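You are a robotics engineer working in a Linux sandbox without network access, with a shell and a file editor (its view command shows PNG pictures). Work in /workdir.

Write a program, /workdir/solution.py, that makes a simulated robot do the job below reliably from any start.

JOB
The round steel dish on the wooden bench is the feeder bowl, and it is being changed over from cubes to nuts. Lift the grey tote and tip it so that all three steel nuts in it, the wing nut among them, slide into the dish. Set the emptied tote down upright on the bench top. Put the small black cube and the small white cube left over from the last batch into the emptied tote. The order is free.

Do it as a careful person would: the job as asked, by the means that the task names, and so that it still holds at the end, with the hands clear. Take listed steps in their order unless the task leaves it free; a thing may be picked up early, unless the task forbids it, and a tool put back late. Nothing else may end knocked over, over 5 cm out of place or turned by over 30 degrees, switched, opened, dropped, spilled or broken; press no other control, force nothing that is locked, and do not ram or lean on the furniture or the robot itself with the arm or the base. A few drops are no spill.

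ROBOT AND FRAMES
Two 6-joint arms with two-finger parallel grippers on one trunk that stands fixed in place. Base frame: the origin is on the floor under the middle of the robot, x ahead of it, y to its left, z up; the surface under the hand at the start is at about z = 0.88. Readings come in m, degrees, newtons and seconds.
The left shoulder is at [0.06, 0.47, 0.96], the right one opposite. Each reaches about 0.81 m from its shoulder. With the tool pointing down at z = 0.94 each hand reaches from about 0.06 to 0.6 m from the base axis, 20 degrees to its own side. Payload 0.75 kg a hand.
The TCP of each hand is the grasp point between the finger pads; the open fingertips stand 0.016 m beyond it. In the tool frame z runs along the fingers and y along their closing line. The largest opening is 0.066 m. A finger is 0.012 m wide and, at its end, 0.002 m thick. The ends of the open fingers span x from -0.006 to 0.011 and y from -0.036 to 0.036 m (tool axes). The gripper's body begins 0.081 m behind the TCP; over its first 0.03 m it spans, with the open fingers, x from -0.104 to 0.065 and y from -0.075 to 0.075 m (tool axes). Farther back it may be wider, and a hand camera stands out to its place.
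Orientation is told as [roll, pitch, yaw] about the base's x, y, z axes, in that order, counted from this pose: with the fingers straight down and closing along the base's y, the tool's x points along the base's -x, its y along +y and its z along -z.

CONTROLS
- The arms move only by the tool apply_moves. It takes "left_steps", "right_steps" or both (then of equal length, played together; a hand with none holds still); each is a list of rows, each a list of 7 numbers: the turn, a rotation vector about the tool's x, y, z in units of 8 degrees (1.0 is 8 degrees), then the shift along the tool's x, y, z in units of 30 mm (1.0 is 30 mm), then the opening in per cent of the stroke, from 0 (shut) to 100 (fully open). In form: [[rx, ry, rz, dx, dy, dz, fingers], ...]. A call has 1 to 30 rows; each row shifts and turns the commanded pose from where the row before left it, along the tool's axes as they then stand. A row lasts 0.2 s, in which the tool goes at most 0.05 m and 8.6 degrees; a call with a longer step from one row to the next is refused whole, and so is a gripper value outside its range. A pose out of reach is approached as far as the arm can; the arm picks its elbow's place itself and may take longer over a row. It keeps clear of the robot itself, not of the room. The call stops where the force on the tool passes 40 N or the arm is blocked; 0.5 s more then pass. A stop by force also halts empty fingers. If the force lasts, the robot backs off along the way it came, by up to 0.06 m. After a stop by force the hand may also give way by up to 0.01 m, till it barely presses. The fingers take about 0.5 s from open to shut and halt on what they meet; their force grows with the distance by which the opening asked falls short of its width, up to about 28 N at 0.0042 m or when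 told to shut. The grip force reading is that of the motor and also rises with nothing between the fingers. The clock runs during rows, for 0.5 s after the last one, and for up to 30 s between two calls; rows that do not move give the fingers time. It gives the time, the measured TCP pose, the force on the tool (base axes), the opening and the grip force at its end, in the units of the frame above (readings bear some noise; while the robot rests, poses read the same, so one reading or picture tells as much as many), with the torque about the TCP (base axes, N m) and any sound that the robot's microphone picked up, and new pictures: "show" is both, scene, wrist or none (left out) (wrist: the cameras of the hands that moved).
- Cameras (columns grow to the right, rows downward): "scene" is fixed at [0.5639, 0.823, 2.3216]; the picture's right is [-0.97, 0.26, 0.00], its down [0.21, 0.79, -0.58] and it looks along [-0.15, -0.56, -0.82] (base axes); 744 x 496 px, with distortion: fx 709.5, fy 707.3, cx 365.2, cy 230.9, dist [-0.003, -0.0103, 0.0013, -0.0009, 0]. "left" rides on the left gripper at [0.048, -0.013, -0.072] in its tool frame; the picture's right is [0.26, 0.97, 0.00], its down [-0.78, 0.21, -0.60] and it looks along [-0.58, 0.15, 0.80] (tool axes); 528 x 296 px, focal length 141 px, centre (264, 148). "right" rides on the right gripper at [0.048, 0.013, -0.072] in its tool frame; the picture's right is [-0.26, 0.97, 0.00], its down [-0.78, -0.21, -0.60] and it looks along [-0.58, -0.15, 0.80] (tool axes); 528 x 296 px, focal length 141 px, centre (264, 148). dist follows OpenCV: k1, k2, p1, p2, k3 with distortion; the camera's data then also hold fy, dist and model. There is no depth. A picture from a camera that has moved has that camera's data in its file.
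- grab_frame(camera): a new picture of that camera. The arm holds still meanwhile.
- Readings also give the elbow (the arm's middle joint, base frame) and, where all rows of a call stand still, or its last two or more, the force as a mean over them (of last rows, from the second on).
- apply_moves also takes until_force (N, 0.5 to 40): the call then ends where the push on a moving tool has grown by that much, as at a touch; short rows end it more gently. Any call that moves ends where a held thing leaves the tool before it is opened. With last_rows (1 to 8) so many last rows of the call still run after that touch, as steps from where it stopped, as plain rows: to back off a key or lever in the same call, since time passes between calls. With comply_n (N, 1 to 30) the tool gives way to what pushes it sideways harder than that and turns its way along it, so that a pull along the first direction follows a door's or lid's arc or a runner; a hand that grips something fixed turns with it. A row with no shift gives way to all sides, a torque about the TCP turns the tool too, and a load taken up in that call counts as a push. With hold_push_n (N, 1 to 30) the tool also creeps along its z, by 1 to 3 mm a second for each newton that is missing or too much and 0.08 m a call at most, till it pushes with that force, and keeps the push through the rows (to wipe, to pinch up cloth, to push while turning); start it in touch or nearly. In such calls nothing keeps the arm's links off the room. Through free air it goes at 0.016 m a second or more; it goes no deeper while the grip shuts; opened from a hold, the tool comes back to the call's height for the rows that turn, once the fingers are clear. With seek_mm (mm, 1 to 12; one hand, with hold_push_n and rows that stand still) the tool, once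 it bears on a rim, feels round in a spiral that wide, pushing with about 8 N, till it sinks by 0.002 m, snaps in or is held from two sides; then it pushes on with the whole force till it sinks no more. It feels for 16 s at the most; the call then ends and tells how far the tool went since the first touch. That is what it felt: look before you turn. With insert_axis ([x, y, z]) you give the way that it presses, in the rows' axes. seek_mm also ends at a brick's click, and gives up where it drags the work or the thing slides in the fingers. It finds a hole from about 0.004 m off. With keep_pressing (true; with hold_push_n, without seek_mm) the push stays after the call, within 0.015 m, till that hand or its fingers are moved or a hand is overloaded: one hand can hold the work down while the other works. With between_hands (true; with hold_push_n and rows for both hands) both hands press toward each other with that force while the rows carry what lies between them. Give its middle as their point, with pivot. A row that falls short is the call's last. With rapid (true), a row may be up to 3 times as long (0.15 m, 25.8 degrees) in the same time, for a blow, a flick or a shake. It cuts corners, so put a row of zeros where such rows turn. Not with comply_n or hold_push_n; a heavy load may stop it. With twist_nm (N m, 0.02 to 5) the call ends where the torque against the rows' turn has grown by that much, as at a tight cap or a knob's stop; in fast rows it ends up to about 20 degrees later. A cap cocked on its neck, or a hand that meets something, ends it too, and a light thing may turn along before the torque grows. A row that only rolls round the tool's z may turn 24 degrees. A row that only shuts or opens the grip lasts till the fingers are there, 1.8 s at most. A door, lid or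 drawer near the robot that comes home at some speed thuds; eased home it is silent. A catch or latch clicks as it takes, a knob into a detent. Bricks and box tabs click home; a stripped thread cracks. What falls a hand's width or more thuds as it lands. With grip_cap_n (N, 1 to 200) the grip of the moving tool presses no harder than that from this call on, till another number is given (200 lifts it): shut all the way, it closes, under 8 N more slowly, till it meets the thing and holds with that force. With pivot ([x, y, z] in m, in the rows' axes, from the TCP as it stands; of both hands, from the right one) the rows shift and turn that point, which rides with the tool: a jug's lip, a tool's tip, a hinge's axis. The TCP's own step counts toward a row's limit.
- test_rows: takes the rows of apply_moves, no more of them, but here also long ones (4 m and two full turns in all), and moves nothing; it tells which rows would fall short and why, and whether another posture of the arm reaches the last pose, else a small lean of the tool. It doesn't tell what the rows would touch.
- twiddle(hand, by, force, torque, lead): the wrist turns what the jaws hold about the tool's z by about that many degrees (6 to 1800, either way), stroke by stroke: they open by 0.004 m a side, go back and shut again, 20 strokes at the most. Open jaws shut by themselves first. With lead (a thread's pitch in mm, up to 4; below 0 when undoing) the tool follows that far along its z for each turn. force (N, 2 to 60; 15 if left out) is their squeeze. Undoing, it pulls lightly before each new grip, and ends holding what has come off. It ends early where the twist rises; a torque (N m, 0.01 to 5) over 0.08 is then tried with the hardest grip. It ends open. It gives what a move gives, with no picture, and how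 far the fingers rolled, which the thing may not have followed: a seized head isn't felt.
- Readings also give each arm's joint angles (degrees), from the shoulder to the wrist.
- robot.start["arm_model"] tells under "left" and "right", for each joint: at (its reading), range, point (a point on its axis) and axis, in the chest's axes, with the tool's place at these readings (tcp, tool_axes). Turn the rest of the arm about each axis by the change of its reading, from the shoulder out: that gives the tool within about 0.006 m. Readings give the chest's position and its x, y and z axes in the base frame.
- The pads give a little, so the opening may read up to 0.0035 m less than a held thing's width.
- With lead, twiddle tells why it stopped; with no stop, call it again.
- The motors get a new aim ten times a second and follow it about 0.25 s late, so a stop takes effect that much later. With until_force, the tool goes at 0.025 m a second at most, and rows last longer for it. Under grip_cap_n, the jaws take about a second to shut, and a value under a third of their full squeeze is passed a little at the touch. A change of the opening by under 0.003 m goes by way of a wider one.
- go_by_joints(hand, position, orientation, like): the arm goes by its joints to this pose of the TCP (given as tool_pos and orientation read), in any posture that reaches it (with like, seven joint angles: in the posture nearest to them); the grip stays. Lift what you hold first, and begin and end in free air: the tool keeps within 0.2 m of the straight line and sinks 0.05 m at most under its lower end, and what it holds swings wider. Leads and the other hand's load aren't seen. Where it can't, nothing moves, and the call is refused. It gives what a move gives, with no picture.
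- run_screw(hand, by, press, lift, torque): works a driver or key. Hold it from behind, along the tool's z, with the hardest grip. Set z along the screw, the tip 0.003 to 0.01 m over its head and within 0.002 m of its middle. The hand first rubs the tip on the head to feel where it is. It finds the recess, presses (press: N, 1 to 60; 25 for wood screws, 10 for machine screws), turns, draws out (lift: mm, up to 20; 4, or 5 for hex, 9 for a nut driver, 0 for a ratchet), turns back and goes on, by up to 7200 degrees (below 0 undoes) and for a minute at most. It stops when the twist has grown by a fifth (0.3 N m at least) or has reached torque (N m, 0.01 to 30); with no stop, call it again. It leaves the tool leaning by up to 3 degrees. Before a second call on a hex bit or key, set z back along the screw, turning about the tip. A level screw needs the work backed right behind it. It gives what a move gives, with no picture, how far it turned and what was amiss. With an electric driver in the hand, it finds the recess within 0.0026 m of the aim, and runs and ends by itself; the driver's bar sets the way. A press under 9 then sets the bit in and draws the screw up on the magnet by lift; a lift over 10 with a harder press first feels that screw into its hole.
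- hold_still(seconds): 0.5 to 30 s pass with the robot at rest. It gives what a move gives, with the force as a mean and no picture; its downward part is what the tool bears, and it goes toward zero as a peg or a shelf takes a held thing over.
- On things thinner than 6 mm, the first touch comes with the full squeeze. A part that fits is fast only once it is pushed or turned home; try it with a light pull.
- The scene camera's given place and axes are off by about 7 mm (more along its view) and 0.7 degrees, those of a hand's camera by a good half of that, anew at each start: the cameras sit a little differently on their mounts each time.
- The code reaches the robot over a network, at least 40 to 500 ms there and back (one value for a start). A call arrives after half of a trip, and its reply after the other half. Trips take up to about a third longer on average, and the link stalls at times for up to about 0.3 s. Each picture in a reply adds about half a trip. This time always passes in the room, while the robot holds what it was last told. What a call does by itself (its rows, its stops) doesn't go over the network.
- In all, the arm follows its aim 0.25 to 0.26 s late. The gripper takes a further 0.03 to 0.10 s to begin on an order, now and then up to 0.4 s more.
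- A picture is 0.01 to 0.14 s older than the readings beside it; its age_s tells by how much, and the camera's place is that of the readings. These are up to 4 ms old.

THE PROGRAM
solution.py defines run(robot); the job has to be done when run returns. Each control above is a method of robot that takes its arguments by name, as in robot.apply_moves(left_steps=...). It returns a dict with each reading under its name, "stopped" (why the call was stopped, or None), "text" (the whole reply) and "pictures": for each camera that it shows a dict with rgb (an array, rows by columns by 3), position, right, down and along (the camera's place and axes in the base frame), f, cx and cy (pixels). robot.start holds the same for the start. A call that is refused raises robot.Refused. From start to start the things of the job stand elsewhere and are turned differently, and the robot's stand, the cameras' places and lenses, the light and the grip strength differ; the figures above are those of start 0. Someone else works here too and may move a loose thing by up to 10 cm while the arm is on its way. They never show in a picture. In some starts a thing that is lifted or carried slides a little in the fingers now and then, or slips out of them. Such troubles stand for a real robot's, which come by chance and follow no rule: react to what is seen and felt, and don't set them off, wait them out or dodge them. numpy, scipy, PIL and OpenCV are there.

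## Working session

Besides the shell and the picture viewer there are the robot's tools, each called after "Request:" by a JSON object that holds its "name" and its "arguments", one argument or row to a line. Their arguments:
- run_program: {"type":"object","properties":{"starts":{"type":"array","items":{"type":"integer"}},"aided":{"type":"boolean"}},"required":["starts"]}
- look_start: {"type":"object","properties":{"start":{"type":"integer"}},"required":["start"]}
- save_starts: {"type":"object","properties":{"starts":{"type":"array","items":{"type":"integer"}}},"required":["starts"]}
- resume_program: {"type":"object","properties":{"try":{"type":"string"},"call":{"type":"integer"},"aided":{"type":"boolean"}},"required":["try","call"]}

Start 0 reads:
t: 0.0
left_tool_pos: [0.3007, 0.4696, 1.1833]
left_orientation: [0.1, 0.5, 0.0]
left_ft_force: [0.9, 0.1, 1.0]
left_moment: [-0.01, 0.01, 0.02]
left_grip_width: 0.066
left_grasp_force: 0.0
left_joint angles: [0.1, -17.4, 0.0, 84.0, -0.1, 113.9, 0.1]
left_elbow: [0.0292, 0.4674, 1.266]
right_tool_pos: [0.3006, -0.1882, 1.1871]
right_orientation: [-0.5, 0.4, 0.0]
right_ft_force: [0.9, 0.8, 1.4]
right_moment: [0.0, 0.03, -0.01]
right_grip_width: 0.066
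right_grasp_force: 0.2
right_joint angles: [49.5, 9.4, 0.0, 52.6, 0.0, 118.6, 49.4]
right_elbow: [0.1322, -0.3865, 1.2479]
chest position: [0.0001, -0.0001, 0.9599]
chest axes: [[1.0, -0.0002, 0.0], [0.0002, 1.0, 0.0], [0.0, 0.0, 1.0]]
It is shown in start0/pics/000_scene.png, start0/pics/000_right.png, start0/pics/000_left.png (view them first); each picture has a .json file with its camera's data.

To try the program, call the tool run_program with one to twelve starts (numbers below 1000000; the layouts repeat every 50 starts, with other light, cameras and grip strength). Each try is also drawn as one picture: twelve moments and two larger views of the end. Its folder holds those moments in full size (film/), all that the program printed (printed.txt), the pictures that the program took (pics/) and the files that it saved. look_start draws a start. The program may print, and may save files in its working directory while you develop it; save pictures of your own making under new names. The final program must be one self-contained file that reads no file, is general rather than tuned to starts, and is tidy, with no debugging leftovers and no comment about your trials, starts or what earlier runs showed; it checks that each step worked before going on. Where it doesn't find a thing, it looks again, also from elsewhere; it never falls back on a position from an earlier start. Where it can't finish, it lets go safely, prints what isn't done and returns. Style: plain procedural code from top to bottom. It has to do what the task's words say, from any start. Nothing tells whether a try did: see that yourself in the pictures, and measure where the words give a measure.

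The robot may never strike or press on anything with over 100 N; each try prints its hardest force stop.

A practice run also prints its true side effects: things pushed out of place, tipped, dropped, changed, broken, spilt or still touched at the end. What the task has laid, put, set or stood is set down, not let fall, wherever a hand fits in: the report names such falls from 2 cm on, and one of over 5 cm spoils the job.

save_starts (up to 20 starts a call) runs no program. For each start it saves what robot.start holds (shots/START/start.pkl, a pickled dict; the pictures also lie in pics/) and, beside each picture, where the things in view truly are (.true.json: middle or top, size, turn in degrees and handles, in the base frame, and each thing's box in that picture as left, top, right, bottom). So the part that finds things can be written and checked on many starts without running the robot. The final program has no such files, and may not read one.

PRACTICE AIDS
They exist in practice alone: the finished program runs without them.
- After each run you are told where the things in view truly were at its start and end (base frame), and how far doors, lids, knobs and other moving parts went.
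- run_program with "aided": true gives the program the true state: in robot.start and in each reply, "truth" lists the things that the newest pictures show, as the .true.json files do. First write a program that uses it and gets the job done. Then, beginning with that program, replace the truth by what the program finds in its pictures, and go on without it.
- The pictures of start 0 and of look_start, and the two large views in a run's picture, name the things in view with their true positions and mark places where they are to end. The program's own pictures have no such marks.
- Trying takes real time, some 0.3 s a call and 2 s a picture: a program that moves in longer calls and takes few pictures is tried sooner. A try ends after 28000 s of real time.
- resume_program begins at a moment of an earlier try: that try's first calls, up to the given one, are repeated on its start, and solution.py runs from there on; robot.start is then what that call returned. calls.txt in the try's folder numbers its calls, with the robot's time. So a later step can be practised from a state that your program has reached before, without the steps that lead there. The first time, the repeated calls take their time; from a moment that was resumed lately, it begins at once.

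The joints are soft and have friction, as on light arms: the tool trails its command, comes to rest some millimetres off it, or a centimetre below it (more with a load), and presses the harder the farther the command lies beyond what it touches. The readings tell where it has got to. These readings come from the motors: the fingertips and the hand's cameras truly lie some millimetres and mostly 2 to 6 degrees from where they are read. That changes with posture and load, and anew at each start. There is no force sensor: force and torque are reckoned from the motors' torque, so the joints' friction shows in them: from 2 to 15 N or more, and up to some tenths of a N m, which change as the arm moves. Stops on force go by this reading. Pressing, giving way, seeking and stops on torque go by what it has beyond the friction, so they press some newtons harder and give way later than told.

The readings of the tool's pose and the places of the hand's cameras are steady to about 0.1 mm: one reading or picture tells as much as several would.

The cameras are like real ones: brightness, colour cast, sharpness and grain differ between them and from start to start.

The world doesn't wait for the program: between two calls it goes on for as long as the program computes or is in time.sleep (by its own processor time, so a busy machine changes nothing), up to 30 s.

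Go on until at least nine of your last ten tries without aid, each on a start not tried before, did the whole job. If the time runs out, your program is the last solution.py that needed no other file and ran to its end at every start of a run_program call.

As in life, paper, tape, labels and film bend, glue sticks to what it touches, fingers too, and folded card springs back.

```bash
cd /workdir; ls -laR . | head -50; cat start0/pics/*.json; nproc; free -g; python3 -c "import cv2, scipy, numpy; print(cv2.__version__, scipy.__version__, numpy.__version__)"; pip list 2>/dev/null
```

```text
.:
total 16
drwxr-xr-x  4 agent agent 4096 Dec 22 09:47 .
drwxr-xr-x 22 root  root  4096 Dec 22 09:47 ..
drwxr-xr-x  2 agent agent 4096 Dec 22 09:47 pics
drwxr-xr-x  3 agent agent 4096 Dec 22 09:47 start0

./pics:
total 8
drwxr-xr-x 2 agent agent 4096 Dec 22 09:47 .
drwxr-xr-x 4 agent agent 4096 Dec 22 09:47 ..

./start0:
total 12
drwxr-xr-x 3 agent agent 4096 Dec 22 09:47 .
drwxr-xr-x 4 agent agent 4096 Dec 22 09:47 ..
drwxr-xr-x 2 agent agent 4096 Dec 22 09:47 pics

./start0/pics:
total 864
drwxr-xr-x 2 agent agent   4096 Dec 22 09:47 .
drwxr-xr-x 3 agent agent   4096 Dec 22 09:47 ..
-rw-r--r-- 1 agent agent    198 Jan  1  1970 000_left.json
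-rw-r--r-- 1 agent agent 234763 Jan  1  1970 000_left.png
-rw-r--r-- 1 agent agent    200 Jan  1  1970 000_right.json
-rw-r--r-- 1 agent agent 195860 Jan  1  1970 000_right.png
-rw-r--r-- 1 agent agent    275 Jan  1  1970 000_scene.json
-rw-r--r-- 1 agent agent 429381 Jan  1  1970 000_scene.png
{"position": [0.2528, 0.4561, 1.2562], "right": [-0.2561, 0.9667, 0.0023], "down": [0.7798, 0.2052, 0.5915], "along": [0.5713, 0.1532, -0.8063], "f": 141.0, "cx": 264.0, "cy": 148.0, "age_s": 0.092}{"position": [0.2525, -0.1742, 1.259], "right": [0.2563, 0.9666, -0.0097], "down": [0.7786, -0.2005, 0.5947], "along": [0.5728, -0.1599, -0.8039], "f": 141.0, "cx": 264.0, "cy": 148.0, "age_s": 0.114}{"position": [0.5639, 0.823, 2.3216], "right": [-0.9662, 0.2577, 0.0], "down": [0.2105, 0.7891, -0.577], "along": [-0.1487, -0.5576, -0.8167], "f": 709.5, "cx": 365.2, "cy": 230.9, "fy": 707.3, "dist": [-0.003, -0.0103, 0.0013, -0.0009, 0], "model": "radial", "age_s": 0.101}2
               total        used        free      shared  buff/cache   available
Mem:               3           0           3           0           0           3
Swap:              0           0           0
4.12.0 1.16.1 2.3.5
```

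View /workdir/start0/pics/000_scene.png

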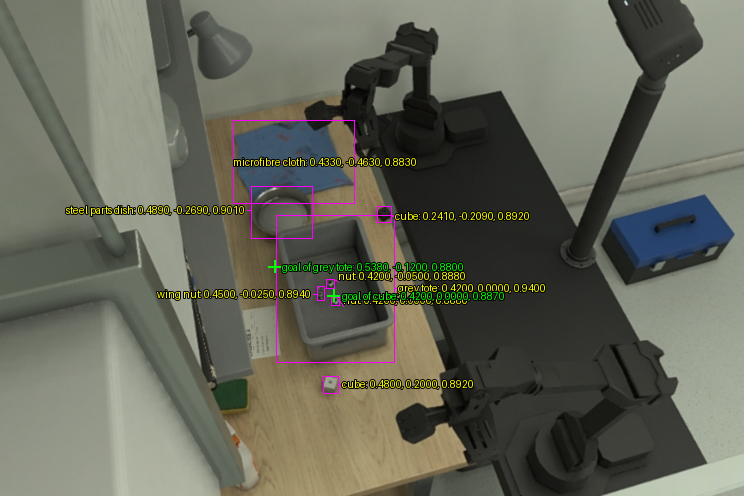

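View /workdir/start0/pics/000_right.png

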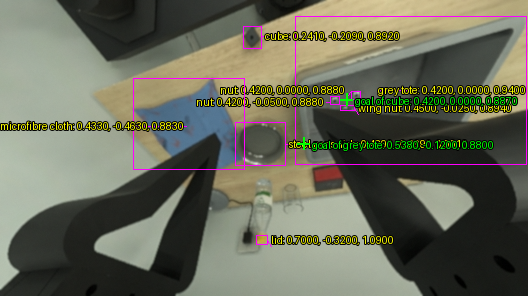

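View /workdir/start0/pics/000_left.png

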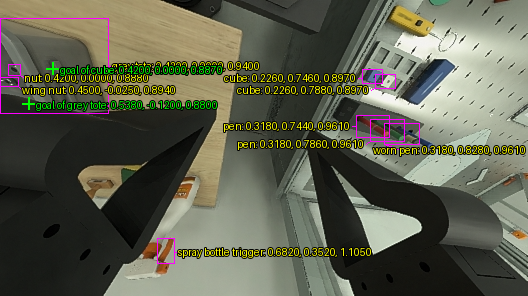

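Request:
{"name": "save_starts", "arguments": {
  "starts": [0,1,2,3,4,5,6,7,8,9,10,11,12,13,14,15,16,17,18,19]
}}

```text
shots/0: start.pkl, pics/000_scene.true.json, pics/000_right.true.json, pics/000_left.true.json
shots/1: start.pkl, pics/000_scene.true.json, pics/000_right.true.json, pics/000_left.true.json
shots/2: start.pkl, pics/000_scene.true.json, pics/000_right.true.json, pics/000_left.true.json
shots/3: start.pkl, pics/000_scene.true.json, pics/000_right.true.json, pics/000_left.true.json
shots/4: start.pkl, pics/000_scene.true.json, pics/000_right.true.json, pics/000_left.true.json
shots/5: start.pkl, pics/000_scene.true.json, pics/000_right.true.json, pics/000_left.true.json
shots/6: start.pkl, pics/000_scene.true.json, pics/000_right.true.json, pics/000_left.true.json
shots/7: start.pkl, pics/000_scene.true.json, pics/000_right.true.json, pics/000_left.true.json
shots/8: start.pkl, pics/000_scene.true.json, pics/000_right.true.json, pics/000_left.true.json
shots/9: start.pkl, pics/000_scene.true.json, pics/000_right.true.json, pics/000_left.true.json
shots/10: start.pkl, pics/000_scene.true.json, pics/000_right.true.json, pics/000_left.true.json
shots/11: start.pkl, pics/000_scene.true.json, pics/000_right.true.json, pics/000_left.true.json
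shots/12: start.pkl, pics/000_scene.true.json, pics/000_right.true.json, pics/000_left.true.json
shots/13: start.pkl, pics/000_scene.true.json, pics/000_right.true.json, pics/000_left.true.json
shots/14: start.pkl, pics/000_scene.true.json, pics/000_right.true.json, pics/000_left.true.json
shots/15: start.pkl, pics/000_scene.true.json, pics/000_right.true.json, pics/000_left.true.json
shots/16: start.pkl, pics/000_scene.true.json, pics/000_right.true.json, pics/000_left.true.json
shots/17: start.pkl, pics/000_scene.true.json, pics/000_right.true.json, pics/000_left.true.json
shots/18: start.pkl, pics/000_scene.true.json, pics/000_right.true.json, pics/000_left.true.json
shots/19: start.pkl, pics/000_scene.true.json, pics/000_right.true.json, pics/000_left.true.json
```

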